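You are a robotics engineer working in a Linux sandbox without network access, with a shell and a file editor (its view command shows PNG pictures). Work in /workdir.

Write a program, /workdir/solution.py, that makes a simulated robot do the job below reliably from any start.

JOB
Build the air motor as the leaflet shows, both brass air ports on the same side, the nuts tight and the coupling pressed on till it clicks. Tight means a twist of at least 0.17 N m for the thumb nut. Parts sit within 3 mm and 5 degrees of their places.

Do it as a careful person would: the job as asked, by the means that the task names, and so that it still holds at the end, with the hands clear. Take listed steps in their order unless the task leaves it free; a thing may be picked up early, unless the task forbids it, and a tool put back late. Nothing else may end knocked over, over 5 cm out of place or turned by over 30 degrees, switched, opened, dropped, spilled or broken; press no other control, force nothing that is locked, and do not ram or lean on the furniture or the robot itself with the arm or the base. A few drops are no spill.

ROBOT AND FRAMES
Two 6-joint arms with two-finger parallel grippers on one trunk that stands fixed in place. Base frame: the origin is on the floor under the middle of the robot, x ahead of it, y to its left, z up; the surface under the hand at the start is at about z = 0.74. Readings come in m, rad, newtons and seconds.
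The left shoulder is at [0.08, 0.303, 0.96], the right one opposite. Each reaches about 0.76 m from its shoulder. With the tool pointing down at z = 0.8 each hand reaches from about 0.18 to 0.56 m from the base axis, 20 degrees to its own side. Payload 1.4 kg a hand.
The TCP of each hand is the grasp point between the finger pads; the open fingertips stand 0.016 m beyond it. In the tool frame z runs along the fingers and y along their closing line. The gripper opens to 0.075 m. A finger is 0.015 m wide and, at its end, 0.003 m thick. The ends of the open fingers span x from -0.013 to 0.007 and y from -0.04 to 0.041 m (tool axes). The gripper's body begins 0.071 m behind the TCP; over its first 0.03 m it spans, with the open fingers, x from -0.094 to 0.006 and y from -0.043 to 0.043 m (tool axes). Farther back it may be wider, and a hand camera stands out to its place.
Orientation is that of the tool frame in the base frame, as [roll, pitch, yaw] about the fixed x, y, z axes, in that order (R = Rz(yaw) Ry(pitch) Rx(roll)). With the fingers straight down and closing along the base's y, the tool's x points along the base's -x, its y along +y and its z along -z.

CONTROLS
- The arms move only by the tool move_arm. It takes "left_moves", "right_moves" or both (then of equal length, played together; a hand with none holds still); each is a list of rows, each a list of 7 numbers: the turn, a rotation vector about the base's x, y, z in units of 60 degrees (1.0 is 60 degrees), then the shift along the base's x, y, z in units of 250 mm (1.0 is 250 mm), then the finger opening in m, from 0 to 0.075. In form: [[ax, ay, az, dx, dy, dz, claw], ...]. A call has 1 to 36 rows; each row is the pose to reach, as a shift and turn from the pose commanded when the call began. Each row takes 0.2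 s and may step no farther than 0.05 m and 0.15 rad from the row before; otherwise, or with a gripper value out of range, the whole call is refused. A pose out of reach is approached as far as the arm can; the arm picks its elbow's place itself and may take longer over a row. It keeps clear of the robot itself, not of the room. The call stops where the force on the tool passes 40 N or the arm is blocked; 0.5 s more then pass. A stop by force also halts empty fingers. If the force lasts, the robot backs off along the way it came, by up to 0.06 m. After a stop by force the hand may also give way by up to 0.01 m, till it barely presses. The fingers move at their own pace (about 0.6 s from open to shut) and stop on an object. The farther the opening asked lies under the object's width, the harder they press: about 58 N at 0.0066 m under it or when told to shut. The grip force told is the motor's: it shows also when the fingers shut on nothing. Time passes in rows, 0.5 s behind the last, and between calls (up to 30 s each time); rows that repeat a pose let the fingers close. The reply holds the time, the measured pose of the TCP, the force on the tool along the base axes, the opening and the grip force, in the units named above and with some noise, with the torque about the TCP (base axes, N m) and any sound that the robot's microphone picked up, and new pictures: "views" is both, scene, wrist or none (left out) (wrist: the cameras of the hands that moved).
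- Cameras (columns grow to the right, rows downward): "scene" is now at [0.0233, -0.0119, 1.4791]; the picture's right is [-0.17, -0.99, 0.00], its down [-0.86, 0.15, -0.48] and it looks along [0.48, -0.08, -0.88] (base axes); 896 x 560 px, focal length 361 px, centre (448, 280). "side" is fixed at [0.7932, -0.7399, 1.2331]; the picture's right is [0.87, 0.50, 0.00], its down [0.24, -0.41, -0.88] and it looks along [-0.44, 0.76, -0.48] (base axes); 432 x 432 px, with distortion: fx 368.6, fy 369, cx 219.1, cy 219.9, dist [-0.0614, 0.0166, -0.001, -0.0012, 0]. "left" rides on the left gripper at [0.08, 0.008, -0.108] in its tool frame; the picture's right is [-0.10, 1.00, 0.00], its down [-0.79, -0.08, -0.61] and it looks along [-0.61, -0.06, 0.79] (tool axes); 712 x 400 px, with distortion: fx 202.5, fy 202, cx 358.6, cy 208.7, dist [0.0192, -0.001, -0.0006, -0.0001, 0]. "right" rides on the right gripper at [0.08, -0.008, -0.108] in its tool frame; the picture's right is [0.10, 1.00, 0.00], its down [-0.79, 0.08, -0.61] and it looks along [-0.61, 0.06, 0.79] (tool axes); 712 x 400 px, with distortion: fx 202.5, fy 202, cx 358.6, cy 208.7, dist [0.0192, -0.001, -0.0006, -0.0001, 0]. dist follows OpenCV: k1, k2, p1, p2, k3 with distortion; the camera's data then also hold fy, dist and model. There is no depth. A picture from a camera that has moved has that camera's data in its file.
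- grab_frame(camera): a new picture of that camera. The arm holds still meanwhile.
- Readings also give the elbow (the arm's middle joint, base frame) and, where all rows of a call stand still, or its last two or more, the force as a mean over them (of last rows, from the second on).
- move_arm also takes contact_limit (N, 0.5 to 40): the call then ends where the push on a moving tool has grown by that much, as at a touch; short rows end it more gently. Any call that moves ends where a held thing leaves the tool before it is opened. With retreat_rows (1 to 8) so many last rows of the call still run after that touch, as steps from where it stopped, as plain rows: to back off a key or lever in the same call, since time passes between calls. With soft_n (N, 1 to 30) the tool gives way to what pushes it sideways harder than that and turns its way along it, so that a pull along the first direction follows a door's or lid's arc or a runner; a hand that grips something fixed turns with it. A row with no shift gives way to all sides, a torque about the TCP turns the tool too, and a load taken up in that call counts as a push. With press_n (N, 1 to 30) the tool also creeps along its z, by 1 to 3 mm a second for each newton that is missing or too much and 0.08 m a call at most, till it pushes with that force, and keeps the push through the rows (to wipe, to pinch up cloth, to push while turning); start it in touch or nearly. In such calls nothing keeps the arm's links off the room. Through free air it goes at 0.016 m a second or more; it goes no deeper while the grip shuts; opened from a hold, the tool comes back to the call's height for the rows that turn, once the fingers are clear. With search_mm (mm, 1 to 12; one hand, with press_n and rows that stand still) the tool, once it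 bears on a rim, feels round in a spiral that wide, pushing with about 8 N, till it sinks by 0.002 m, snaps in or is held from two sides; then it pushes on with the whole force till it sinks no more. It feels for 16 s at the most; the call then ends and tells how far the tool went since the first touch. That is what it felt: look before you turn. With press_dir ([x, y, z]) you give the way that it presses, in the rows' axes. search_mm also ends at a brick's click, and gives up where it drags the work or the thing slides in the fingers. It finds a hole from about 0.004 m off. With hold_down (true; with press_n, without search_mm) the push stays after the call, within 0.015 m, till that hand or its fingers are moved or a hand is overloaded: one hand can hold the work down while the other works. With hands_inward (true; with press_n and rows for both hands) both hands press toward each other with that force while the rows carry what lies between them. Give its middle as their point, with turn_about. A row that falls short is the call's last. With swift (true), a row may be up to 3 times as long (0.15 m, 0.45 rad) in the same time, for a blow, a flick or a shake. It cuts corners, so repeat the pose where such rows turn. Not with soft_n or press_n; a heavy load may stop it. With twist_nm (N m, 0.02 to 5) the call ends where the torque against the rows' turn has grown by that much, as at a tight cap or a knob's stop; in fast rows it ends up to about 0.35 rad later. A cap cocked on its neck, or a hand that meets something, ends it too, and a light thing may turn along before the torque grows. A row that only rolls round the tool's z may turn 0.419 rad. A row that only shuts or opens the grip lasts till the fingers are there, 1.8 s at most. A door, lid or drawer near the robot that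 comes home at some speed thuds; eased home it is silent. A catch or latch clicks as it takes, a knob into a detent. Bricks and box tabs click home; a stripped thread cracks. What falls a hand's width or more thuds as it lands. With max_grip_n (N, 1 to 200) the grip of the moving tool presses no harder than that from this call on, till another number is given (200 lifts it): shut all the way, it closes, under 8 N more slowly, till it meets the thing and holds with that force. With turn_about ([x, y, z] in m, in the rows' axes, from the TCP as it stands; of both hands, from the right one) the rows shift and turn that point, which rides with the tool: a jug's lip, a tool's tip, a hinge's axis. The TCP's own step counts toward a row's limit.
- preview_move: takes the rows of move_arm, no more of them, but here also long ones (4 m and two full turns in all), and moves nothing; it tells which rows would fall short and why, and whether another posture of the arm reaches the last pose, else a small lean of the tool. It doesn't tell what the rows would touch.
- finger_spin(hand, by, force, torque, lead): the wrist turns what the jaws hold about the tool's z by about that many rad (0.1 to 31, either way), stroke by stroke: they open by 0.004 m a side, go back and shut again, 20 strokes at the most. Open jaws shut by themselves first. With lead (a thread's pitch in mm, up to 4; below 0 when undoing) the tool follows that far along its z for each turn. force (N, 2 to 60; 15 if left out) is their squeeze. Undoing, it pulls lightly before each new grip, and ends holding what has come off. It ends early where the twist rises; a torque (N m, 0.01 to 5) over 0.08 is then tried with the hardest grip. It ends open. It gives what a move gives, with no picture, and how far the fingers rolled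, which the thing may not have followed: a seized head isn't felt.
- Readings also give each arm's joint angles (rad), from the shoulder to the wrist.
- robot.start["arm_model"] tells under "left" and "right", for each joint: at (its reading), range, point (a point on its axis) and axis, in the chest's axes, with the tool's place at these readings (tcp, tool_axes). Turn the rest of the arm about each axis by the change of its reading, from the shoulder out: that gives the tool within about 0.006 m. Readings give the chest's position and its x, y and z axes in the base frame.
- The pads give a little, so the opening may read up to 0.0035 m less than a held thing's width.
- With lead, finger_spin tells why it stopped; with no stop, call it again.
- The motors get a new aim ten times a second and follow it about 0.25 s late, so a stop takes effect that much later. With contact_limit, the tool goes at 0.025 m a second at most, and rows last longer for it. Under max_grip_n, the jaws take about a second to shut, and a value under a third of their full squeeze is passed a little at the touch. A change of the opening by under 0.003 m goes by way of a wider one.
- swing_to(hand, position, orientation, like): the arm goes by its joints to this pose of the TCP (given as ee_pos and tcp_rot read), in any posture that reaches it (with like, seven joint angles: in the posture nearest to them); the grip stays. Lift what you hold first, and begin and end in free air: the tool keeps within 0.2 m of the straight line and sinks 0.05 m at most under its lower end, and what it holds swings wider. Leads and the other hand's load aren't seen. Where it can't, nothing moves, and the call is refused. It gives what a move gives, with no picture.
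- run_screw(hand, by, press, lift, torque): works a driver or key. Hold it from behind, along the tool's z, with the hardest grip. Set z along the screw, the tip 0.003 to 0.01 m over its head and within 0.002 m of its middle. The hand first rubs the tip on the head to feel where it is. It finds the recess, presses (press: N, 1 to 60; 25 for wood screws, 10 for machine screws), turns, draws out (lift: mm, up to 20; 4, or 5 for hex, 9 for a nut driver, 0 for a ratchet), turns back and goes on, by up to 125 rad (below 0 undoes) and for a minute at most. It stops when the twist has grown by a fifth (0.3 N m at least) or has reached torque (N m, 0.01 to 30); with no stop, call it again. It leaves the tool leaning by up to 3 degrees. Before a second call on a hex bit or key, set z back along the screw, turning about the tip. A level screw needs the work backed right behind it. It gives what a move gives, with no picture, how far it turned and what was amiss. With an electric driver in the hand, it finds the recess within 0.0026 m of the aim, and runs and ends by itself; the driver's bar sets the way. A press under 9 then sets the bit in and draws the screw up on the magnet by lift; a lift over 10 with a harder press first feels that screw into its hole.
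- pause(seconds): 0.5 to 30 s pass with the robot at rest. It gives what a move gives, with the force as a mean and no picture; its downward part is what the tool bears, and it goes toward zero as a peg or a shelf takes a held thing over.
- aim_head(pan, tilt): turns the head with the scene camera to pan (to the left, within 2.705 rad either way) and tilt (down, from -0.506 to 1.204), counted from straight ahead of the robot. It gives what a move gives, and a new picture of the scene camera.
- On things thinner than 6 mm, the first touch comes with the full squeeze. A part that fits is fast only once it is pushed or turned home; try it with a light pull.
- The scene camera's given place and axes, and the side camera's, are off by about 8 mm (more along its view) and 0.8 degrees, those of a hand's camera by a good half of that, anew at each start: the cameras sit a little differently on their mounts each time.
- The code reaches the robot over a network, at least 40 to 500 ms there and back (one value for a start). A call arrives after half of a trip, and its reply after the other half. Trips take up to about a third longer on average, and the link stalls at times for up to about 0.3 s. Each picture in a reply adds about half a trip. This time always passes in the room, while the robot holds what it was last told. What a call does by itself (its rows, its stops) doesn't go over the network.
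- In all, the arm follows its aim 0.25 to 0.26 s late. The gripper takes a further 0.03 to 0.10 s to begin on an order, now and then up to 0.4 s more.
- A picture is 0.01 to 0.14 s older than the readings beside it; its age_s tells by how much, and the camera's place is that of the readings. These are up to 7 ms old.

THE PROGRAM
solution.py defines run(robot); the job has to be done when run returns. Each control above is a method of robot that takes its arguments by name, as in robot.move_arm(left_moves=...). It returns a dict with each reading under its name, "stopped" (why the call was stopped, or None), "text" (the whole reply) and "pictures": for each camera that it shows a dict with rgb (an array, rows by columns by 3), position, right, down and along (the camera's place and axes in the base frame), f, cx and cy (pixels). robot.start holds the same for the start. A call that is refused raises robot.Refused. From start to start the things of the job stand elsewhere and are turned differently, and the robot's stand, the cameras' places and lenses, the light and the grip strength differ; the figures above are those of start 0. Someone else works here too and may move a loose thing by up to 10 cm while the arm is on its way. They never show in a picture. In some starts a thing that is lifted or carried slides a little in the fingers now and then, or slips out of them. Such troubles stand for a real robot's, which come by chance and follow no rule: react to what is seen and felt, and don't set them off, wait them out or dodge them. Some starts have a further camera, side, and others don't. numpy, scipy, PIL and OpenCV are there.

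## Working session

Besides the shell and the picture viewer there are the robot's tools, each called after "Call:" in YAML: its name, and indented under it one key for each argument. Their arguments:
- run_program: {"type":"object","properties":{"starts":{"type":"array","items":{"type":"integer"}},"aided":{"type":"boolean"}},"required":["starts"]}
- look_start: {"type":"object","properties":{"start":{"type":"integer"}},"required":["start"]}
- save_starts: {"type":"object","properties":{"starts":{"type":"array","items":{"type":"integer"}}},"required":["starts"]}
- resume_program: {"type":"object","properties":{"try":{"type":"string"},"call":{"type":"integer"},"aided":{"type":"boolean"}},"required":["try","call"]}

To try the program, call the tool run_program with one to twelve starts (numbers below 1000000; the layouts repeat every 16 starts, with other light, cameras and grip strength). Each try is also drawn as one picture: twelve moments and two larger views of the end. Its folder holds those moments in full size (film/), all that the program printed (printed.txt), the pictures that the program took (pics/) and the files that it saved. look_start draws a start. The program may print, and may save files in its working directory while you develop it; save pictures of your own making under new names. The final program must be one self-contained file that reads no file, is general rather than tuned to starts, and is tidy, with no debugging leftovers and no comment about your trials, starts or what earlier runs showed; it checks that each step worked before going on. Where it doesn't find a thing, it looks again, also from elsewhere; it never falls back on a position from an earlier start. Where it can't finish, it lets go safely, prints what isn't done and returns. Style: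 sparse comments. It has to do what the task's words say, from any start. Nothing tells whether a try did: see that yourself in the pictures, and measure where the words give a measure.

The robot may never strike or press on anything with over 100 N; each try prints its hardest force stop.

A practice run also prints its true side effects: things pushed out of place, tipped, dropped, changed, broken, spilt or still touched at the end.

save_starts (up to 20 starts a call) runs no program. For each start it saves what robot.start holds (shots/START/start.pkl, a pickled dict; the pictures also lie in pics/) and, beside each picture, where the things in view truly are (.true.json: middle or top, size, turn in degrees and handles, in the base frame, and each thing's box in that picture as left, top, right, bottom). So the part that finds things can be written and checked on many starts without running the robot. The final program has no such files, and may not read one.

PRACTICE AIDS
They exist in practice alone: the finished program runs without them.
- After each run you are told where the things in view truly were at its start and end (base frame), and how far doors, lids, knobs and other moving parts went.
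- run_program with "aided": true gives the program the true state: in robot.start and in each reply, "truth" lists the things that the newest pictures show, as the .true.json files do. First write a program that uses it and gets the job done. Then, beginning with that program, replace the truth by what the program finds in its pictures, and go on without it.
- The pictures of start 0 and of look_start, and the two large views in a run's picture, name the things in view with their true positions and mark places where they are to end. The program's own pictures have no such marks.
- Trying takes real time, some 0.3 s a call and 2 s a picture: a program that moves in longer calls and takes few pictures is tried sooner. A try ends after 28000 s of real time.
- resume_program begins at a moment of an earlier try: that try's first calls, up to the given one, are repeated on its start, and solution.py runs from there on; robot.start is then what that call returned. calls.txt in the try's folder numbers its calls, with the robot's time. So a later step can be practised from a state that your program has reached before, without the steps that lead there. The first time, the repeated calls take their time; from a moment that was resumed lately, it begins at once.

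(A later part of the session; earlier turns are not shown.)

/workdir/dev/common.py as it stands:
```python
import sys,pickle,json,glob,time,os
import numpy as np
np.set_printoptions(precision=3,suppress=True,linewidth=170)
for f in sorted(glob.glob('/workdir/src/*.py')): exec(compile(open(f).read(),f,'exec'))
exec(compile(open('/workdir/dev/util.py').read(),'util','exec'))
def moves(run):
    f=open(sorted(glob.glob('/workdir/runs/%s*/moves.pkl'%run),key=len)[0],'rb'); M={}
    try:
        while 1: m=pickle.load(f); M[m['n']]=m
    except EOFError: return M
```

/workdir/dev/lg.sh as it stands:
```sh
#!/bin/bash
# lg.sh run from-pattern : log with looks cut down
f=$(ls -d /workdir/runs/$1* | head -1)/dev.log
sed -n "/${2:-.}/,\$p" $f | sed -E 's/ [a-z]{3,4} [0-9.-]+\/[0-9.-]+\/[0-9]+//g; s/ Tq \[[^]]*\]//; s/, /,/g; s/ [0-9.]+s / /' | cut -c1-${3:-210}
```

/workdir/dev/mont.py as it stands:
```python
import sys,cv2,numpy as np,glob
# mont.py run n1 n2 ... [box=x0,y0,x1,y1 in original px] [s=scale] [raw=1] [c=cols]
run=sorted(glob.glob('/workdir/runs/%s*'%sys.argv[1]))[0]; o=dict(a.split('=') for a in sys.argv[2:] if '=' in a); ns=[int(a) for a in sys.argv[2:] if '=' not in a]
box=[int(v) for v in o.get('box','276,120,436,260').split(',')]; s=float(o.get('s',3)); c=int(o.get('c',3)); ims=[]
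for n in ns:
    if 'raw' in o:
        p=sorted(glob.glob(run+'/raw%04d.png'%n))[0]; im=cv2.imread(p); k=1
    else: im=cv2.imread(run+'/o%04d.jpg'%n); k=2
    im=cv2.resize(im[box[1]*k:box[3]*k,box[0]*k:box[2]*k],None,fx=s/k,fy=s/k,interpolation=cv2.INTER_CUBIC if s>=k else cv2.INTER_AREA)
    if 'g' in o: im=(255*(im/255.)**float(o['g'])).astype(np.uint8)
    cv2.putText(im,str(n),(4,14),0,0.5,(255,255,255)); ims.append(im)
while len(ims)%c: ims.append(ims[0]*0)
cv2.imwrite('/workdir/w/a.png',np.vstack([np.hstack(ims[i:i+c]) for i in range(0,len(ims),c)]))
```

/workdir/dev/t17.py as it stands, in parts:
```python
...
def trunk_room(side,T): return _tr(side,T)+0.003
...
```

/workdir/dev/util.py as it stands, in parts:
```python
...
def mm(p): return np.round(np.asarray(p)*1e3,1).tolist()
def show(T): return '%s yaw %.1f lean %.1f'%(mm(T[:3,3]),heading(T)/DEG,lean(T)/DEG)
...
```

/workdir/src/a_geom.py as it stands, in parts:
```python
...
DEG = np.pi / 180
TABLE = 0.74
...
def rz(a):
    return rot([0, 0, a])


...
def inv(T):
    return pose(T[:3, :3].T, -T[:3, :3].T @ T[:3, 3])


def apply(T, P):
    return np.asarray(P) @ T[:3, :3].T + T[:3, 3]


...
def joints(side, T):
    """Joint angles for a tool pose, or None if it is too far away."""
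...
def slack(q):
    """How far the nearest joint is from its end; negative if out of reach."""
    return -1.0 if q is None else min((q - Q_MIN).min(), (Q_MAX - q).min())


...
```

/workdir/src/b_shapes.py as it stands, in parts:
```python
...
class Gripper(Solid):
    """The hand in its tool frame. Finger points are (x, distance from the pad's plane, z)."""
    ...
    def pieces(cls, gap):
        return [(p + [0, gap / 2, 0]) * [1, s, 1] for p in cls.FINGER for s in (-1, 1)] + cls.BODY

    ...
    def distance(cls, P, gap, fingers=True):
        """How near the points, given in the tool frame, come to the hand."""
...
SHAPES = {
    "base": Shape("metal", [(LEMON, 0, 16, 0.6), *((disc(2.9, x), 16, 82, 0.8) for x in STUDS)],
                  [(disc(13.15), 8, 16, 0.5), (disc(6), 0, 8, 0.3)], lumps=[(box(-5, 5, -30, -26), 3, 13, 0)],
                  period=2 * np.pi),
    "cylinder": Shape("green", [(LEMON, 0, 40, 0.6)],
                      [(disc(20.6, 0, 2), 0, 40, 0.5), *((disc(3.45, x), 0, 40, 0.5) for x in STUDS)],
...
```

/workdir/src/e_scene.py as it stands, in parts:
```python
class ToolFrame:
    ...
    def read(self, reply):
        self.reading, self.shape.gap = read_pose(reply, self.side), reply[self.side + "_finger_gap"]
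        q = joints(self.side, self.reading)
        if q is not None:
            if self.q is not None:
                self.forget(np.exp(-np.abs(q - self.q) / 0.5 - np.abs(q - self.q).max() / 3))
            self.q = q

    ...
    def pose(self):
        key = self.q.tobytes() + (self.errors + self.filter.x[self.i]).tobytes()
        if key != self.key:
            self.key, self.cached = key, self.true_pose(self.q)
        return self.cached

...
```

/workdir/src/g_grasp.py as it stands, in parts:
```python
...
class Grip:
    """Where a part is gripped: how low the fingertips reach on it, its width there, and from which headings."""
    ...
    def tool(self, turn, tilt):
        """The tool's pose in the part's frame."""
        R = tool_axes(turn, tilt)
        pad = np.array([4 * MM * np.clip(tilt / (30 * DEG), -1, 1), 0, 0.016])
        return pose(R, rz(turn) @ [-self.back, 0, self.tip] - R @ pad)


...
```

View /workdir/runs/031_start1/film.png

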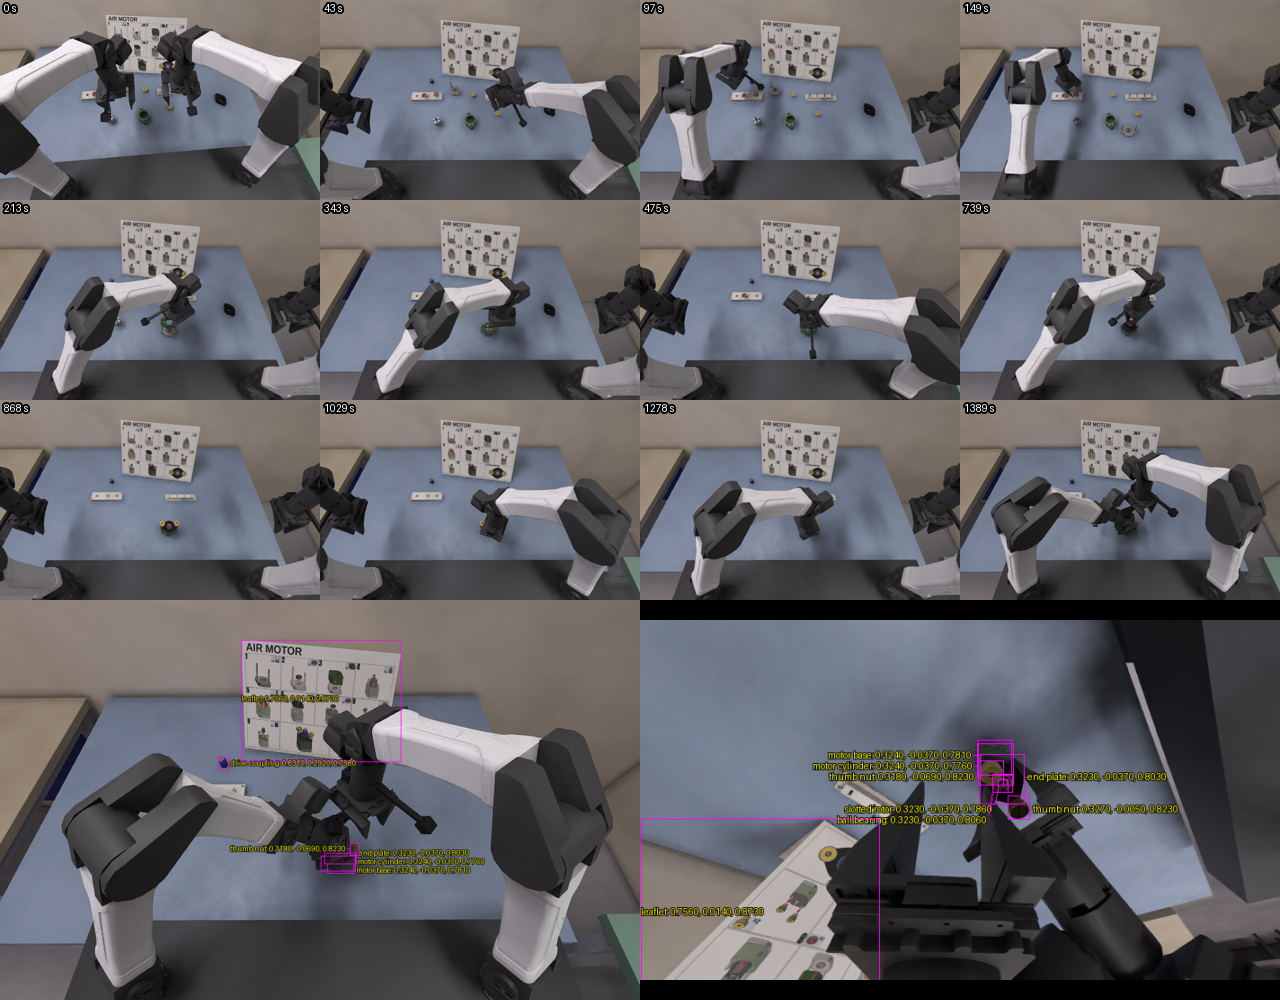

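```bash
cd /workdir && cat dev/t16.py; python3 - <<'E'
exec(open('dev/common.py').read())
M=moves('031_start1')
for n in (657,658,659,660,679): m=M[n]; print(n,m['side'],show(m['cmd']),show(m['read']),show(m['true']))
E
```

```text
def run(robot):
    job=begin(robot); L,R=job.arms; out=[]
    def row(arm,T): return [*(rotvec(T[:3,:3]@arm.command[:3,:3].T)/(60*DEG)).tolist(),*((T[:3,3]-arm.command[:3,3])/0.25).tolist(),0.03]
    for tl,yl in [(0,-90),(0,-45),(0,0),(0,45),(0,-135),(25,-90),(25,-45),(45,-90),(45,-60),(45,-30),(60,-90),(60,-60),(-15,45)]:
        for tr,yr,z in [(45,90,0.785),(55,90,0.785),(55,60,0.785),(55,30,0.785),(55,0,0.785),(65,90,0.84),(0,90,0.84),(0,0,0.84)]:
            A=pose(tool_axes(yl*DEG,tl*DEG),[0.36,0.02,0.84]); B=pose(tool_axes(yr*DEG,tr*DEG),[0.36,-0.02,z])
            ok=[slack(joints(s,T)) for s,T in(('left',A),('right',B))]
            ls=[row(L,shifted(A,[0,d,0])) for d in(0.13,0)]; rs=[row(R,shifted(B,[0,-d,0])) for d in(0.13,0)]
            try: t=robot.preview_move(left_moves=ls,right_moves=rs)['text']
            except robot.Refused as e: t='REF '+str(e)
            out.append((A,B,t)); note(tl,yl,'|',tr,yr,z,np.round(ok,2),t[:330].replace('\n',' '))
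    pickle.dump(out,open('prev.pkl','wb'))
657 left [326.2, -31.5, 795.3] yaw 91.5 lean 135.7 [325.9, -31.6, 795.5] yaw 92.0 lean 135.8 [320.3, -33.8, 800.1] yaw 93.4 lean 135.1
658 left [325.9, -31.6, 795.5] yaw 92.0 lean 135.8 [325.9, -31.6, 795.5] yaw 92.0 lean 135.8 [320.3, -33.8, 800.1] yaw 93.4 lean 135.1
659 right [323.1, -77.5, 889.6] yaw -135.1 lean 175.4 [338.1, -114.9, 901.4] yaw -138.2 lean 175.4 [332.9, -110.1, 902.2] yaw -139.7 lean 179.8
660 right [323.1, -77.5, 889.6] yaw -135.1 lean 175.4 [338.1, -114.9, 901.4] yaw -138.2 lean 175.4 [332.9, -110.1, 902.2] yaw -139.7 lean 179.8
679 right [323.1, -77.5, 889.6] yaw -135.8 lean 175.4 [338.8, -115.1, 905.9] yaw -139.2 lean 175.1 [333.5, -110.3, 906.5] yaw -140.8 lean 179.7
```

```bash
cd /workdir && sed -n 505,525p runs/031_start1/calls.txt; dev/lg.sh 031_start1 "STEP running down nut 1" 150 | grep -v closed | cut -c1-170 | head -64
```

```text
505 888.1 s grab_frame
506 890.9 s move_arm
507 891.9 s move_arm
508 902.5 s move_arm
509 903.5 s move_arm
510 904.5 s move_arm
511 911.8 s move_arm
512 911.9 s grab_frame
513 914.6 s move_arm
514 915.6 s move_arm
515 927.3 s move_arm
516 928.3 s move_arm
517 929.3 s move_arm
518 936.6 s move_arm
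519 936.7 s grab_frame
520 939.4 s move_arm
521 940.4 s move_arm
522 949.1 s move_arm
523 950.1 s move_arm
524 951.0 s move_arm
525 958.3 s move_arm
 492  861.7 STEP running down nut 1
 495  871.4   look r nut* 0.89/0.86/1 plat* 0.93/0.36/1 cyli* 0.78/0.07/0 nut* 0.86/0.38/0 base* 0.80/0.13/0 roto* 0.71/0.17/0  | dnut [-0.8,0.5,-0.4,
 498  876.1   look r nut* 0.86/0.89/2 plat* 0.91/0.43/0 cyli* 0.77/0.13/0 base* 0.79/0.06/0 nut* 0.96/0.02/0 roto* 0.81/0.09/0  | dnut [-0.1,0.5,-0.0,
 500  880.5   at grip [-0.6,-0.4,-0.2]
 502  881.5   look r nut* 0.86/0.90/0 plat* 0.91/0.48/1 cyli* 0.76/0.16/0 base* 0.78/0.04/0 MISS rotor nut | dnut [-0.1,0.1,0.0,-0.0,0.0,0.0] Enu[-0.2
 505  888.1   look r nut* 0.83/0.88/0 plat* 0.89/0.57/1 nut* 0.88/0.84/1 cyli* 0.68/0.19/1 base* 0.73/0.04/1 MISS rotor | dnut [0.7,-0.5,0.3,-0.1,-0.2
 508  902.5   stroke 234 height 5.5 read-cmd [4.9,7.3,9.2] F [1.1,1.1,5.7] gap 0.0228
 512  911.8   look r nut* 0.84/0.88/0 plat* 0.89/0.57/1 nut* 0.89/0.85/1 cyli* 0.70/0.19/0 base* 0.72/0.04/1 MISS rotor | dnut [-0.1,0.1,-0.0,-0.1,-0.
 515  927.3   stroke 235 height 4.8 read-cmd [5.3,7.8,9.6] F [0.4,1.2,5.4] gap 0.0228
 519  936.6   look r nut* 0.85/0.88/0 plat* 0.88/0.57/1 nut* 0.87/0.83/1 cyli* 0.73/0.19/1 base* 0.71/0.04/1 MISS rotor | dnut [0.2,0.1,0.0,-0.1,-0.1,
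 522  949.1   stroke 234 height 4.2 read-cmd [5.0,7.5,9.8] F [2.2,0.5,4.8] gap 0.0226
 526  958.3   look r nut* 0.86/0.89/0 plat* 0.88/0.57/1 nut* 0.88/0.85/0 cyli* 0.70/0.18/0 base* 0.73/0.04/1 MISS rotor | dnut [0.2,0.2,-0.0,-0.0,-0.1
 529  971.0   stroke 235 height 3.5 read-cmd [5.3,6.3,9.1] F [1.0,0.1,4.2] gap 0.0222
 533  980.4   look r nut* 0.85/0.88/0 plat* 0.89/0.57/1 nut* 0.88/0.82/0 cyli* 0.73/0.19/0 base* 0.74/0.04/1 MISS rotor | dnut [0.2,-0.1,-0.0,-0.0,-0.
 536  996.3   stroke 234 height 2.9 read-cmd [5.4,7.1,9.1] F [1.5,0.9,4.8] gap 0.0226
 540 1005.6   look r nut* 0.87/0.89/0 plat* 0.87/0.57/1 nut* 0.89/0.83/0 cyli* 0.75/0.19/0 base* 0.71/0.03/0 MISS rotor | dnut [0.1,0.1,0.0,-0.0,-0.1,
 543 1019.8   stroke 235 height 2.2 read-cmd [5.0,7.8,9.2] F [2.1,1.0,5.1] gap 0.0229
 547 1029.1   look r nut* 0.85/0.88/0 plat* 0.89/0.58/0 nut* 0.88/0.84/0 cyli* 0.75/0.18/1 base* 0.72/0.03/0 MISS rotor | dnut [0.1,-0.1,0.0,-0.0,-0.1
 550 1042.6   stroke 234 height 1.6 read-cmd [5.3,7.2,9.5] F [-0.5,-0.1,3.4] gap 0.0227
 554 1051.9   look r nut* 0.86/0.88/0 plat* 0.89/0.57/0 nut* 0.88/0.84/0 cyli* 0.73/0.19/0 base* 0.71/0.03/0 MISS rotor | dnut [-0.0,0.2,-0.1,-0.0,-0.
 557 1066.8   stroke 235 height 1.0 read-cmd [5.8,6.9,10.2] F [0.7,-0.5,4.4] gap 0.0230
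 561 1076.1   look r nut* 0.89/0.89/0 plat* 0.90/0.57/0 nut* 0.89/0.85/0 cyli* 0.75/0.18/1 base* 0.73/0.04/0 MISS rotor | dnut [-0.2,0.2,0.0,-0.0,-0.0
 564 1086.4   stroke 134 height 0.6 read-cmd [4.8,3.0,8.1] F [3.3,1.6,3.3] gap 0.0222
 570 1095.1 CHECKPOINT 570 after running down nut 1
 570 1095.1 STEP running down nut 2
 572 1099.2   look l nut* 0.93/0.89/2 plat* 0.82/0.48/2 cyli* 0.66/0.06/0 nut* 0.72/0.39/1 base* 0.67/0.01/0 roto* 0.69/0.04/0  | dnut [1.8,0.7,-0.8,0
 575 1103.9   look l nut* 0.83/0.91/0 plat* 0.81/0.49/0 cyli* 0.69/0.12/0 base* 0.71/0.02/0 roto* 0.73/0.04/0 MISS nut | dnut [0.3,-0.2,-0.0,-0.0,-0.0
 577 1107.8   at grip [0.9,-0.7,1.1]
 579 1108.8   look l nut* 0.81/0.91/4 plat* 0.82/0.47/0 cyli* 0.70/0.16/0 base* 0.72/0.02/0 roto* 0.82/0.03/0 MISS nut | dnut [-0.2,-0.6,-0.0,-0.0,-0.
 582 1115.5   look l plat* 0.85/0.54/4 nut* 0.85/0.83/1 nut* 0.87/0.92/2 roto* 0.59/0.18/0 MISS base cylinder | dnut [0.7,-0.3,-0.7,-0.0,-0.0,-0.9] En
 585 1131.7   stroke 229 height 5.6 read-cmd [6.9,-5.0,12.2] F [0.9,-1.6,4.2] gap 0.0229
 589 1140.7   look l plat* 0.79/0.53/11 nut* 0.83/0.84/4 nut* 0.82/0.92/5 roto* 0.60/0.19/0 MISS base cylinder | dnut [0.8,0.1,-0.8,-0.1,-0.0,-0.9] En
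 592 1155.8   stroke 230 height 4.9 read-cmd [7.3,-5.2,12.4] F [0.2,-1.2,4.6] gap 0.0223
 596 1164.9   look l plat* 0.86/0.53/4 nut* 0.85/0.83/1 nut* 0.87/0.91/0 roto* 0.62/0.19/0 MISS base cylinder | dnut [0.3,-0.3,-0.7,-0.0,0.0,-0.6] Enu
 599 1180.8   stroke 229 height 4.3 read-cmd [7.0,-5.5,12.8] F [0.1,0.3,5.0] gap 0.0228
 603 1189.8   look l plat* 0.86/0.52/3 nut* 0.87/0.84/1 nut* 0.87/0.91/2 roto* 0.59/0.18/0 MISS base cylinder | dnut [0.6,-0.1,-0.6,-0.0,-0.0,-0.4] En
 606 1205.6   stroke 230 height 3.6 read-cmd [7.6,-5.1,12.5] F [1.3,-0.9,5.1] gap 0.0225
 610 1214.7   look l plat* 0.87/0.52/8 nut* 0.85/0.84/4 nut* 0.88/0.91/1 roto* 0.63/0.18/0 MISS base cylinder | dnut [0.8,0.2,-0.6,-0.0,-0.0,-0.5] Enu
 613 1228.4   stroke 229 height 3.0 read-cmd [7.5,-5.2,11.4] F [0.6,-0.2,4.3] gap 0.0226
 617 1237.5   look l plat* 0.84/0.52/11 nut* 0.86/0.84/7 nut* 0.84/0.92/4 roto* 0.53/0.19/0 MISS base cylinder | dnut [0.5,-0.0,-0.7,-0.0,-0.0,-0.3] E
 620 1253.2   stroke 230 height 2.3 read-cmd [7.7,-4.4,12.0] F [-1.1,1.7,4.2] gap 0.0230
 624 1262.8   look l plat* 0.88/0.51/3 nut* 0.86/0.84/1 nut* 0.87/0.92/0 roto* 0.52/0.19/0 MISS base cylinder | dnut [0.6,0.4,-0.5,-0.0,0.0,-0.7] Enu[
 627 1278.0   stroke 230 height 1.6 read-cmd [7.4,-5.0,11.9] F [-1.1,-0.6,4.1] gap 0.0222
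 631 1287.0   look l nut* 0.87/0.84/5 plat* 0.86/0.51/3 nut* 0.87/0.92/1 roto* 0.57/0.20/0 MISS base cylinder | dnut [0.6,0.3,-0.5,-0.0,-0.0,-0.6] Enu
 634 1302.6   stroke 229 height 1.0 read-cmd [6.9,-5.3,12.8] F [0.8,-0.9,4.0] gap 0.0227
 638 1311.7   look l nut* 0.84/0.84/9 plat* 0.79/0.51/8 nut* 0.87/0.93/7 roto* 0.47/0.21/0 MISS base cylinder | dnut [0.4,0.1,-0.7,-0.0,0.0,-0.5] Enu[
 641 1320.7   stroke 150 height 0.6 read-cmd [4.8,-4.5,11.2] F [0.1,1.6,4.0] gap 0.0229
 647 1330.4 CHECKPOINT 647 after running down nut 2
 647 1330.4 STEP tightening nut 1
 647 1330.4 HOLD [320.5,-34.0,800.2] yaw 92.7 lean 135.0
 649 1334.9   look l nut* 0.85/0.90/1 plat* 0.79/0.53/1 cyli* 0.67/0.52/1 nut* 0.83/0.62/1 base* 0.58/-0.01/0 MISS rotor | dbas [-0.9,-1.1,1.0,-0.1,0.
 652 1339.1   look l plat* 0.75/0.61/0 nut* 0.84/0.91/1 cyli* 0.68/0.71/2 base* 0.63/-0.01/1 nut* 0.83/0.54/0 MISS rotor | dbas [-0.4,0.1,0.3,-0.0,0.0
 654 1342.8   at grip [0.4,-0.0,0.0]
 656 1343.8   look l plat* 0.72/0.70/1 cyli* 0.63/0.75/3 nut* 0.67/0.87/1 base* 0.57/-0.01/2 nut* 0.82/0.50/0 MISS rotor | dbas [-0.3,0.2,0.3,0.0,0.0,
 659 1350.9   <move_arm> ['right hand out of reach,approached as far as the arm can: row 10 (row 10: the arm would meet the other arm; short by 0.036 
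 660 1351.6   <move_arm> ['right hand out of reach,approached as far as the arm can: row 1 (row 1: the arm would meet the other arm; short by 0.021 m 
 660 1351.6 TROUBLE the right hand did not get to its place
 667 1365.7   look h coup* 0.91/0.52/0 base* 0.91/0.00/0  | dcou [0.0,0.0,-0.1,-0.0,0.0,-0.0] Eco[1.1,-2.5,0.0] z0-32 Eba[-0.5,-2.6,0.1] z0-82 y-1
 667 1365.7 HOLD [320.8,-33.9,800.2] yaw 92.5 lean 135.0
 669 1371.4   look l nut* 0.83/0.90/0 plat* 0.82/0.54/0 cyli* 0.66/0.52/2 nut* 0.79/0.61/0 base* 0.66/-0.01/1 MISS rotor | dbas [-0.3,-0.4,0.7,-0.1,0.
 672 1375.9   look l plat* 0.79/0.60/0 nut* 0.85/0.93/1 cyli* 0.68/0.70/1 base* 0.63/-0.01/1 MISS rotor nut | dbas [-0.0,-0.5,0.4,-0.1,0.0,0.1] Eba[-0
 674 1380.0   at grip [0.3,-0.3,0.3]
 676 1381.0   look l plat* 0.75/0.69/2 cyli* 0.69/0.75/2 nut* 0.68/0.91/1 base* 0.61/-0.01/1 nut* 0.89/0.51/0 MISS rotor | dbas [-0.5,0.6,0.0,0.0,-0.0
 679 1388.2   <move_arm> ['right hand out of reach,approached as far as the arm can: row 10 (row 10: the arm would meet the other arm; short by 0.04 m
```

```bash
cd /workdir && dev/lg.sh 031_start12 "STEP the lower" 180 | sed -n '1,/STEP vane 1/p' | grep -v "^ *[0-9]* *[0-9.]* *look" | cut -c1-150
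```

```text
  52  123.4 STEP the lower bearing
  52  123.4 PICK bearing left 1.83 [525.7,154.8,786.7] yaw -119.9 lean 180.0 [338.9,-1.2,772.5] yaw 90.5 lean 180.0
  60  142.5   at grip [0.7,0.1,0.5]
  63  146.2   closed bearing 0.0247
  71  161.1   MOVED bearing [-0.7,-1.3,0.8,-4.0,2.4,-0.0] 0.74 > 0.67
  73  165.0   lined up [0.2,-0.2,1.1] read-cmd [0.4,-0.0,0.4] F [1.4,-0.9,0.3] gap 0.0247
  74  166.5   lower bearing 4.0 [-0.4,-0.1,8.0] read-cmd [0.7,0.1,5.0] F [0.6,0.3,1.8] gap 0.0247
  75  171.4   wiggle 2.0 [-0.6,-1.9,6.4] read-cmd [2.7,-0.9,6.9] F [0.2,-1.1,1.7] gap 0.0247
  76  176.3   wiggle 4.0 [-1.0,-2.0,6.4] read-cmd [3.0,-0.6,6.9] F [0.1,0.7,3.2] gap 0.0247
  82  184.2   lined up [1.1,-0.3,0.0] read-cmd [0.1,0.6,1.6] F [-0.4,1.7,1.4] gap 0.0247
  83  185.9   lower bearing 4.0 [0.1,0.2,7.9] read-cmd [0.5,0.3,5.5] F [-1.7,3.2,2.4] gap 0.0247
  84  190.9   wiggle 2.0 [-0.6,-1.4,6.5] read-cmd [3.0,-0.7,7.0] F [-0.6,0.6,2.6] gap 0.0247
  85  195.9   wiggle 4.0 [-0.9,-1.4,6.5] read-cmd [3.3,-0.6,7.0] F [-1.4,2.4,3.3] gap 0.0247
  91  203.9   lined up [-0.1,0.3,1.0] read-cmd [1.2,0.4,0.7] F [-1.1,1.8,-0.6] gap 0.0247
  92  205.6   lower bearing 4.0 [-0.2,-0.1,8.1] read-cmd [1.2,0.7,5.3] F [0.1,0.8,1.8] gap 0.0247
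  93  210.5   wiggle 2.0 [-0.6,-1.3,6.6] read-cmd [3.6,-0.7,7.1] F [-1.5,1.2,1.8] gap 0.0247
  94  215.4   wiggle 4.0 [-1.6,-1.2,7.3] read-cmd [4.5,-0.3,7.7] F [3.5,-3.6,1.0] gap 0.0247
  94  215.4 TROUBLE the bearing does not go in
 102  229.7   set down [-0.8,0.1,-1.4] read-cmd [0.7,-0.0,4.1] F [3.6,-1.3,1.7] gap 0.0242
 108  239.8 PICK bearing left 1.60 [301.0,218.9,760.5] yaw 150.2 lean 180.0 [337.4,-1.1,772.5] yaw 89.8 lean 180.0
 115  254.5   at grip [-0.1,0.3,-0.1]
 118  258.1   closed bearing 0.0247
 128  275.3   lined up [0.8,-0.5,0.4] read-cmd [-1.4,-0.2,2.7] F [-1.6,2.1,-0.2] gap 0.0247
 129  276.9   lower bearing 4.0 [-0.2,0.1,4.1] read-cmd [-0.9,-0.4,3.0] F [-1.5,1.5,1.4] gap 0.0247
 136  286.9   press [0.2,0.7,0.2] read-cmd [7.4,-7.4,17.4] F [0.0,-1.0,5.9] gap 0.0155
 140  291.0 INSPECT bearing True [-0.0,0.0,-0.8] yaw 105.0 lean 1.0
 140  291.0 CHECKPOINT 140 after the lower bearing
 140  291.0 STEP the cylinder
 140  291.0 PICK cylinder right 0.68 [288.3,110.0,772.0] yaw -85.7 lean 179.8 [337.3,-0.4,788.0] yaw -123.3 lean 180.0
 148  311.2   at grip [-0.6,-0.7,-0.4]
 151  315.3   closed cylinder 0.0535
 161  331.1   lined up [-0.6,0.4,-0.2] read-cmd [2.4,0.0,-2.0] F [1.0,1.6,-1.3] gap 0.0535
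 162  333.0   lower cylinder 60.0 [2.0,-2.2,66.9] read-cmd [4.0,1.6,5.0] F [2.8,3.2,2.3] gap 0.0535
 163  338.0   wiggle 2.0 [-0.9,1.1,57.6] read-cmd [2.3,0.6,-1.7] F [-0.4,-0.7,-2.4] gap 0.0535
 164  339.9   lower cylinder 48.0 [-0.5,-0.0,51.0] read-cmd [1.7,-0.5,1.0] F [0.0,0.2,-0.4] gap 0.0535
 165  344.8   wiggle 2.0 [-1.3,1.5,47.0] read-cmd [2.0,0.2,-0.3] F [-4.1,-4.9,-1.1] gap 0.0535
 166  346.9   lower cylinder 36.0 [-0.5,0.6,39.1] read-cmd [1.2,-0.6,1.0] F [-0.4,-1.2,-0.2] gap 0.0535
 167  351.9   wiggle 2.0 [-1.7,1.8,34.5] read-cmd [1.7,-0.2,-0.8] F [-1.2,-0.9,-1.8] gap 0.0535
 168  353.9   lower cylinder 24.0 [-1.0,0.8,28.2] read-cmd [0.9,-1.1,2.0] F [0.2,-0.6,-0.8] gap 0.0535
 169  358.9   wiggle 2.0 [-1.8,1.7,22.8] read-cmd [1.8,-0.2,-0.5] F [-1.1,-1.3,-1.2] gap 0.0535
 170  360.9   lower cylinder 12.0 [-0.7,0.9,16.3] read-cmd [0.7,-0.9,2.2] F [0.7,-0.8,-1.2] gap 0.0535
 171  365.9   wiggle 2.0 [-1.4,1.8,11.6] read-cmd [1.9,0.2,0.2] F [0.4,0.1,-0.9] gap 0.0535
 172  367.8   lower cylinder 4.0 [-1.0,1.5,7.4] read-cmd [0.2,-1.3,1.3] F [-0.3,0.8,-1.4] gap 0.0535
 173  372.7   wiggle 2.0 [-1.8,1.8,3.6] read-cmd [1.8,-0.2,0.3] F [0.4,1.8,-0.9] gap 0.0535
 174  374.2   lower cylinder 0.0 [-1.4,1.9,2.6] read-cmd [-0.3,-1.5,0.5] F [-1.3,-0.6,-1.2] gap 0.0535
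 175  379.1   wiggle 2.0 [-2.1,2.4,0.4] read-cmd [1.2,-0.4,1.0] F [-1.4,-1.2,-0.8] gap 0.0535
 176  380.4   home [2.5,1.5,0.4] read-cmd [3.7,2.4,8.3] F [-0.7,0.3,2.0] gap 0.0535
 180  384.3 INSPECT cylinder True [0.1,-0.3,0.7] yaw -0.0 lean 0.6
 180  384.3 CHECKPOINT 180 after the cylinder
 180  384.3 STEP the rotor
 180  384.3 PICK rotor left 0.71 [389.6,263.8,810.9] yaw 161.4 lean 179.9 [334.0,-3.9,818.3] yaw 150.0 lean 180.0
 188  403.2   at grip [0.4,-0.1,0.1]
 191  406.8   closed rotor 0.0091
 201  424.1   lined up [-0.0,-0.4,-0.3] read-cmd [-0.6,0.4,-4.8] F [-0.6,0.0,-3.1] gap 0.0091
 202  426.0   lower rotor 33.0 [2.2,-2.4,38.7] read-cmd [0.9,-1.3,0.6] F [0.9,-3.1,1.4] gap 0.0091
 203  431.0   wiggle 2.0 [1.7,-2.1,38.5] read-cmd [1.4,-2.7,4.1] F [-1.7,1.5,1.0] gap 0.0091
 204  435.9   wiggle 4.0 [1.7,-2.0,38.3] read-cmd [1.2,-2.4,3.9] F [1.2,-1.7,1.2] gap 0.0091
 210  444.2   lined up [0.4,-0.3,0.5] read-cmd [-0.8,0.4,-7.2] F [1.7,-1.3,-2.7] gap 0.0091
 211  445.9   lower rotor 33.0 [0.5,-0.8,35.6] read-cmd [-0.5,0.2,-4.3] F [0.4,0.4,-1.9] gap 0.0091
 212  450.8   wiggle 2.0 [-0.8,1.7,28.0] read-cmd [-0.3,-0.0,-6.2] F [-0.3,0.8,-2.6] gap 0.0091
 213  452.3   lower rotor 22.0 [0.5,0.7,22.8] read-cmd [-0.4,1.3,-6.1] F [-0.9,-0.8,-2.4] gap 0.0091
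 214  454.2   lower rotor 11.0 [1.1,-0.2,14.4] read-cmd [-0.2,0.9,-3.5] F [-0.6,0.8,-1.9] gap 0.0091
 215  459.1   wiggle 2.0 [0.1,0.9,5.9] read-cmd [0.2,-0.8,-6.3] F [0.6,-1.6,-1.6] gap 0.0091
 216  460.4   lower rotor 4.0 [0.4,0.6,3.2] read-cmd [-0.8,1.5,-7.7] F [0.0,-1.6,-2.9] gap 0.0091
 217  461.7   lower rotor 0.0 [0.6,0.2,1.7] read-cmd [-0.8,1.4,-5.2] F [-1.2,1.0,-2.6] gap 0.0091
 218  463.0   home [-0.1,-1.2,1.6] read-cmd [2.5,-4.0,5.0] F [2.7,-3.6,1.9] gap 0.0091
 222  467.0 INSPECT rotor True [0.0,0.0,0.1] yaw -89.9 lean 0.9
 222  467.0 CHECKPOINT 222 after the rotor
 222  467.0 STEP vane 1
```

```bash
cd /workdir && dev/lg.sh 031_start12 "STEP running down nut 2" 400 | grep -v closed | sed -E 's/\*? [0-9.]+\/[-0-9.]+\// /g; s/ z[0-9-]+//g' | cut -c1-200 | head -36;  python3 dev/mont.py 031_start12 644 651 658 665 box=256,100,456,260 s=2.5 c=2
```

```text
 611 1269.0 STEP running down nut 2
 613 1273.0   look l nut 1 plat 3 cyli 0 nut 0 base 0 roto 1  | dnut [1.2,-0.1,-0.8,0.1,-0.1,0.3] Enu[0.4,7.5,-0.1] Eba[1.2,6.4,0.0] y2
 616 1277.4   look l nut 0 plat 1 cyli 0 base 0 roto 1 MISS nut | dnut [0.2,-0.2,-0.3,-0.0,-0.0,0.0] Enu[0.4,7.4,-0.0] Eba[1.1,6.3,0.0] y2
 618 1281.9   at grip [-0.6,0.3,-0.8]
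 620 1283.0   look l nut 1 plat 0 cyli 0 base 0 roto 1 MISS nut | dnut [0.1,-0.4,0.1,-0.1,-0.0,-0.0] Enu[0.4,7.4,-0.0] Eba[1.1,6.3,0.0] y2
 623 1289.7   look l plat 2 nut 1 nut 0 roto 1 MISS base cylinder | dnut [0.4,-0.3,-0.4,-0.0,-0.1,-0.3] Enu[0.5,7.4,-0.0] Eba[1.0,6.3,0.0] y1
 626 1305.7   stroke 229 height 5.3 read-cmd [6.2,-4.2,11.3] F [0.3,-0.2,4.4] gap 0.0223
 630 1315.1   look l plat 2 nut 1 nut 0 base 2 roto 1 MISS cylinder | dnut [0.8,-0.3,-0.1,-0.1,0.1,-0.5] Enu[0.9,6.7,0.4] Eba[1.2,6.6,0.0] y1
 633 1330.8   stroke 229 height 4.7 read-cmd [7.1,-3.8,10.6] F [0.9,-0.6,3.8] gap 0.0225
 637 1340.2   look l plat 2 nut 0 nut 0 roto 0 MISS base cylinder | dnut [1.2,0.7,-0.4,0.0,-0.1,0.4] Enu[0.9,7.2,-0.3] Eba[1.3,7.1,0.0] y1
 640 1355.4   stroke 229 height 4.1 read-cmd [6.4,-4.1,10.1] F [-0.5,0.7,4.1] gap 0.0226
 644 1364.8   look l plat 2 nut 0 nut 1 roto 0 MISS base cylinder | dnut [0.4,0.6,-0.3,0.1,-0.0,-0.2] Enu[1.0,6.4,0.1] Eba[1.3,6.3,0.0] y1
 647 1380.6   stroke 230 height 3.5 read-cmd [5.8,-4.2,11.3] F [0.5,-0.9,4.6] gap 0.0223
 651 1390.0   MOVED base [14.5,-3.4,-0.2,0.0,-0.1,0.2] 0.69 > 0.49
 651 1390.0   look l plat 2 nut 0 nut 1 roto 1 MISS base cylinder | dnut [-0.1,1.1,-0.3,0.0,-0.1,0.8] Enu[0.9,7.1,0.5] Eba[1.6,7.0,0.0] y1
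 654 1407.1   stroke 229 height 2.9 read-cmd [6.8,-4.4,10.8] F [-0.7,-0.6,3.7] gap 0.0227
 658 1416.5   look l plat 2 nut 0 nut 2 roto 0 MISS base cylinder | dnut [0.9,0.1,-0.3,0.0,-0.0,-0.8] Enu[1.2,6.4,-0.1] Eba[1.5,6.3,0.0] y1
 661 1432.8   stroke 230 height 2.3 read-cmd [7.2,-4.5,10.9] F [0.7,-0.1,4.3] gap 0.0229
 665 1442.3   look l plat 2 nut 0 nut 1 base 1 roto 0 MISS cylinder | dnut [0.2,0.3,-0.3,0.0,0.1,-0.2] Enu[1.5,6.5,0.3] Eba[1.6,6.4,0.0] y1
 668 1457.2   stroke 229 height 1.6 read-cmd [7.1,-4.0,11.4] F [0.3,-0.3,4.4] gap 0.0226
 672 1466.6   look l plat 1 nut 0 nut 1 roto 0 MISS base cylinder | dnut [0.7,1.1,-0.2,0.1,-0.0,0.1] Enu[1.3,7.3,-0.3] Eba[1.5,7.2,0.0] y1
 675 1482.9   stroke 229 height 1.0 read-cmd [6.7,-4.7,11.0] F [-0.8,0.3,3.7] gap 0.0228
 679 1492.2   look l plat 2 nut 0 nut 1 cyli 0 base 1 roto 0  | dnut [0.7,0.4,-0.4,0.1,0.0,-0.3] Enu[0.7,6.4,0.0] Eba[1.7,6.3,0.0] y0
 682 1505.5   stroke 150 height 0.6 read-cmd [4.0,-3.3,9.6] F [-0.4,-0.2,4.8] gap 0.0224
 688 1515.5 CHECKPOINT 688 after running down nut 2
 688 1515.5 STEP tightening nut 1
 688 1515.5 HOLD [333.4,5.9,800.2] yaw 97.2 lean 135.0
 690 1520.0   look l nut 1 plat 1 cyli 1 nut 0 base 0 MISS rotor | dbas [-0.0,-0.1,0.9,-0.1,0.0,0.1] Eba[1.9,6.8,0.0] y0 Ecy[1.9,7.0,0.2] y0
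 693 1524.5   look l plat 0 nut 1 cyli 1 base 0 nut 0 MISS rotor | dbas [-0.0,-0.1,0.1,0.0,-0.0,0.0] Eba[2.0,6.8,0.0] y1 Ecy[2.0,7.0,0.2] y0
 695 1528.8   at grip [-0.5,0.6,-0.6]
 697 1529.9   look l plat 0 cyli 0 nut 1 base 0 nut 0 MISS rotor | dbas [0.2,-0.0,0.3,-0.1,-0.0,0.0] Eba[1.9,6.6,0.0] y1 Ecy[1.9,6.9,0.2] y1
 700 1538.2   <move_arm> ['right hand out of reach,approached as far as the arm can: row 12 (row 12: the arm would meet the other arm; short by 0.025 m and 0.035 rad)']
 701 1539.1   <move_arm> ['right hand out of reach,approached as far as the arm can: row 1 (row 1: the arm would meet the other arm; short by 0.034 m and 0.052 rad)']
 701 1539.1 TROUBLE the right hand did not get to its place
 708 1554.5   look h coup 0 base 0  | dcou [0.0,0.0,-0.1,-0.0,-0.0,-0.0] Eco[-0.3,8.2,-0.0] Eba[1.6,7.9,0.0] y0
 708 1554.5 HOLD [333.4,7.4,800.2] yaw 97.4 lean 135.0
```

View /workdir/w/a.png

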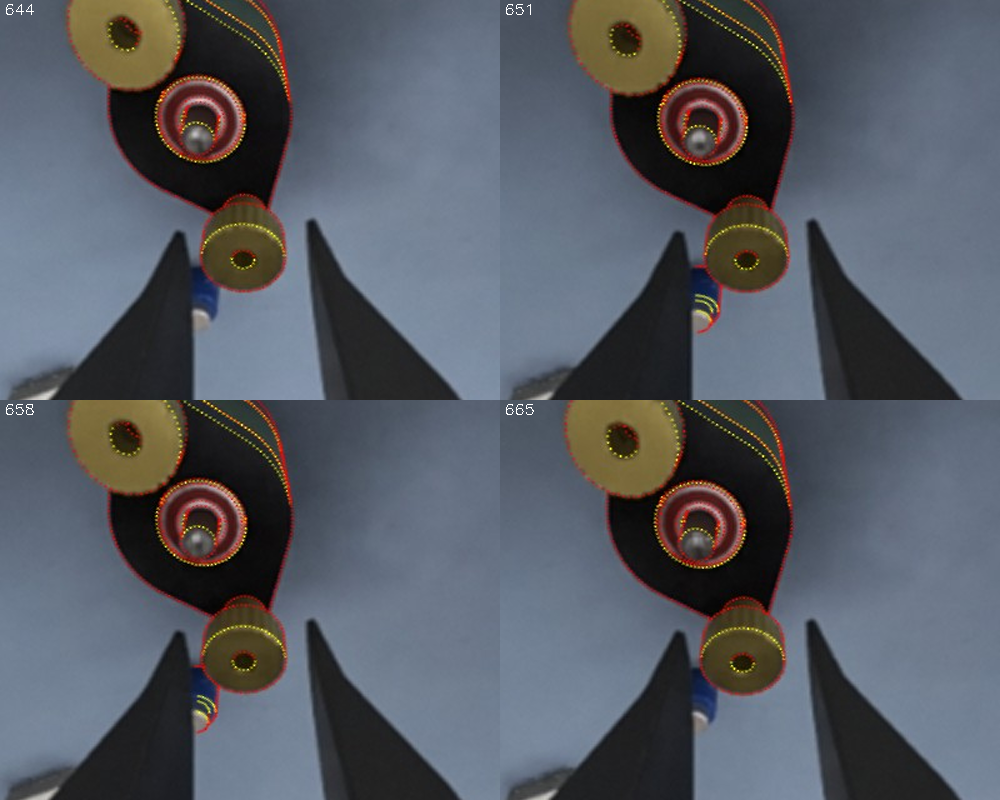

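```bash
cd /workdir && cat > dev/ed.py <<'E'
def sub(f,a,b,n=1):
    f='/workdir/'+f; s=open(f).read(); assert s.count(a)>=1,(f,a); assert n==0 or s.count(a)==n,(f,a,s.count(a)); open(f,'w').write(s.replace(a,b))
def cut(f,a,b,new):
    f='/workdir/'+f; s=open(f).read(); i=s.index(a); j=s.index(b,i) if b else len(s); open(f,'w').write(s[:i]+new+s[j:])
E
cat > w/geo.py <<'E'
exec(open('/workdir/dev/common.py').read())
def cloud(T,gap):
    t=np.linspace(0,1,9)[:,None,None,None]
    P=np.vstack([(p[:,None]*t+p*(1-t)).reshape(-1,3) for p in Gripper.pieces(gap)])
    return apply(T,np.unique(np.round(P/0.003),axis=0)*0.003)
def dist(A,ga,B,gb): return min(Gripper.distance(apply(inv(A),cloud(B,gb)),ga),Gripper.distance(apply(inv(B),cloud(A,ga)),gb))
base=pose(rz(np.pi/2),[0.34,0,TABLE]); nut=base@pose(None,[-0.032,0,0.07])
for tip,th in ((46,45),(46,55),(46,60),(36,55)):
    H=base@Grip(tip,54,(0,),-3).tool(np.pi,th*DEG)
    print('holder',tip,th,'slack %.2f'%slack(joints('left',H)),'floor',mm(min(apply(H,p)[:,2].min() for p in Gripper.BODY)-TABLE),'nut',mm(Gripper.distance(apply(inv(H)@base@pose(None,[0.032,0,0.071]),SHAPES['nut'].skin),0.054)))
    for tn in (0,30,38,45,55):
        out=[]
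        for yaw in range(0,181,15) if tn else range(-90,91,15):
            N=pose(None,nut[:3,3])@Grip(17,24).tool(yaw*DEG,tn*DEG)
            out.append('%4.0f/%4.2f'%(1e3*dist(H,0.054,N,0.036),min(slack(joints('right',N)),6*trunk_room('right',N))))
        print('  ',tn,' '.join(out))
E
python3 w/geo.py
```

```text
holder 46 45 slack 0.89 floor 57.3 nut 12.7
   0  -29/-0.19  -31/0.09  -20/0.36  -14/0.62  -17/0.59  -17/0.57  -17/0.55  -17/0.53  -17/0.52  -20/0.52  -35/0.52  -29/0.53  -28/0.55
   30  -17/0.34  -17/0.35  -16/0.40  -17/0.49  -16/0.60  -11/0.70   -4/0.69  -11/0.67  -16/0.62  -17/0.32  -16/0.03  -17/-0.23  -17/-0.47
   38  -17/0.22  -16/0.24  -15/0.30  -13/0.40   -8/0.53   -3/0.69    4/0.69   -3/0.69   -8/0.55  -13/0.22  -15/-0.07  -16/-0.32  -17/-0.55
   45  -17/0.13  -13/0.15  -11/0.22   -7/0.32   -1/0.47    5/0.65   12/0.69    5/0.70   -1/0.48   -7/0.13  -11/-0.17  -13/-0.41  -17/-0.61
   55  -16/0.02  -11/0.05   -7/0.12    0/0.25    8/0.41   12/0.58   18/0.69   12/0.60    8/0.35    0/-0.04   -7/-0.34  -11/-0.55  -16/-1.00
holder 46 55 slack 0.77 floor 32.3 nut 14.2
   0   -4/-0.19   -5/0.09   -3/0.36    2/0.62   -3/0.59   -6/0.57   -6/0.55  -12/0.53  -16/0.52  -17/0.52  -21/0.52  -18/0.53  -17/0.55
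   30   -7/0.34   -3/0.35   -4/0.40   -3/0.49   -0/0.60    5/0.70   10/0.69    5/0.67   -0/0.62   -3/0.32   -4/0.03   -3/-0.23   -7/-0.47
   38   -7/0.22   -1/0.24    1/0.30    3/0.40    7/0.53   14/0.69   20/0.69   14/0.69    7/0.55    3/0.22    1/-0.07   -1/-0.32   -7/-0.55
   45   -7/0.13    2/0.15    5/0.22    8/0.32   14/0.47   17/0.65   24/0.69   17/0.70   14/0.48    8/0.13    5/-0.17    2/-0.41   -7/-0.61
   55   -6/0.02    4/0.05   10/0.12   16/0.25   18/0.41   18/0.58   25/0.69   18/0.60   18/0.35   16/-0.04   10/-0.34    4/-0.55   -6/-1.00
holder 46 60 slack 0.70 floor 20.0 nut 15.7
   0    6/-0.19    5/0.09    5/0.36    5/0.62    6/0.59    3/0.57    3/0.55   -5/0.53  -13/0.52  -17/0.52  -17/0.52  -17/0.53  -16/0.55
   30    4/0.34    5/0.35    4/0.40    5/0.49    8/0.60   12/0.70   19/0.69   12/0.67    8/0.62    5/0.32    4/0.03    5/-0.23    4/-0.47
   38    2/0.22    7/0.24    8/0.30   11/0.40   16/0.53   19/0.69   26/0.69   19/0.69   16/0.55   11/0.22    8/-0.07    7/-0.32    2/-0.55
   45    4/0.13    9/0.15   12/0.22   17/0.32   20/0.47   20/0.65   27/0.69   20/0.70   20/0.48   17/0.13   12/-0.17    9/-0.41    4/-0.61
   55    3/0.02   11/0.05   17/0.12   19/0.25   19/0.41   21/0.58   28/0.69   21/0.60   19/0.35   19/-0.04   17/-0.34   11/-0.55    3/-1.00
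holder 36 55 slack 0.77 floor 22.3 nut 8.5
   0    5/-0.19    3/0.09    5/0.36    2/0.62   -2/0.59   -4/0.57   -3/0.55  -10/0.53  -16/0.52  -17/0.52  -21/0.52  -18/0.53  -16/0.55
   30   -5/0.34    1/0.35   -0/0.40    1/0.49    4/0.60    8/0.70   13/0.69    8/0.67    4/0.62    1/0.32   -0/0.03    1/-0.23   -5/-0.47
   38   -7/0.22    2/0.24    3/0.30    6/0.40    9/0.53   16/0.69   22/0.69   16/0.69    9/0.55    6/0.22    3/-0.07    2/-0.32   -7/-0.55
   45   -5/0.13    3/0.15    6/0.22   11/0.32   17/0.47   18/0.65   26/0.69   18/0.70   17/0.48   11/0.13    6/-0.17    3/-0.41   -5/-0.61
   55   -3/0.02    6/0.05   13/0.12   18/0.25   20/0.41   19/0.58   27/0.69   19/0.60   20/0.35   18/-0.04   13/-0.34    6/-0.55   -3/-1.00
```

```bash
cd /workdir && cat > w/geo2.py <<'E'
exec(open('/workdir/w/geo.py').read().split('for tip,th')[0])
for tip,th,back,dl in ((46,60,-1,0),(40,60,-1,0),(46,63,-1,0),(42,60,-1,15),(42,60,-1,-15),(50,65,-1,0)):
    H=base@Grip(tip,54,(0,),back).tool(np.pi+dl*DEG,th*DEG)
    print('holder',tip,th,dl,'slack %.2f'%slack(joints('left',H)),'floor',mm(min(apply(H,p)[:,2].min() for p in Gripper.BODY)-TABLE),'nut',mm(Gripper.distance(apply(inv(H)@base@pose(None,[0.032,0,0.071]),SHAPES['nut'].skin),0.054)))
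    for up,side in ((0,0),(0.02,0),(0.045,0),(0.02,0.02)):
        out=[]
        for yaw in range(-75,31,15):
            N=pose(None,nut[:3,3]+[0,-side,up])@Grip(18,24).tool(yaw*DEG,0)
            out.append('%4.0f'%(1e3*dist(H,0.054,N,0.034)))
        print('  ',up,side,' '.join(out))
E
python3 w/geo2.py
```

```text
holder 46 60 0 slack 0.70 floor 20.0 nut 15.6
   0 0    6    6    6    7    4    4   -5  -12
   0.02 0   21   18   12   11   10   11    1   -8
   0.045 0   28   23   19   17   17   18    8    5
   0.02 0.02   26   28   26   22   22   22   12    4
holder 40 60 0 slack 0.70 floor 14.0 nut 14.5
   0 0   10   10   11    8    6    6   -3  -13
   0.02 0   22   19   15   11   10   11    3   -3
   0.045 0   27   23   19   17   17   18   10    8
   0.02 0.02   30   30   27   25   24   25   14    7
holder 46 63 0 slack 0.65 floor 12.6 nut 15.6
   0 0    8    9   10   10    9    9   -1   -8
   0.02 0   24   23   17   14   14   15    4   -3
   0.045 0   30   29   25   22   21   23   12    9
   0.02 0.02   30   30   30   27   25   26   16    7
holder 42 60 15 slack 0.55 floor 16.0 nut 7.4
   0 0    9    9    9   10    6    4    4   -5
   0.02 0   24   23   18   14   10   10   10    0
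   0.045 0   30   27   22   19   16   15   16   10
   0.02 0.02   30   29   30   25   23   23   23   10
holder 42 60 -15 slack 0.54 floor 16.0 nut 7.4
   0 0    9    9    6    4    4   -4  -10  -17
   0.02 0   17   14   10   10   10    3   -5   -9
   0.045 0   22   19   16   15   16   10    7    4
   0.02 0.02   30   26   23   23   23   15    5    2
holder 50 65 0 slack 0.62 floor 11.8 nut 15.3
   0 0    7    8   10   12   11   12    2   -8
   0.02 0   25   26   20   15   14   15    7   -1
   0.045 0   30   30   26   23   23   24   13    9
   0.02 0.02   29   29   29   30   29   30   16    7
```

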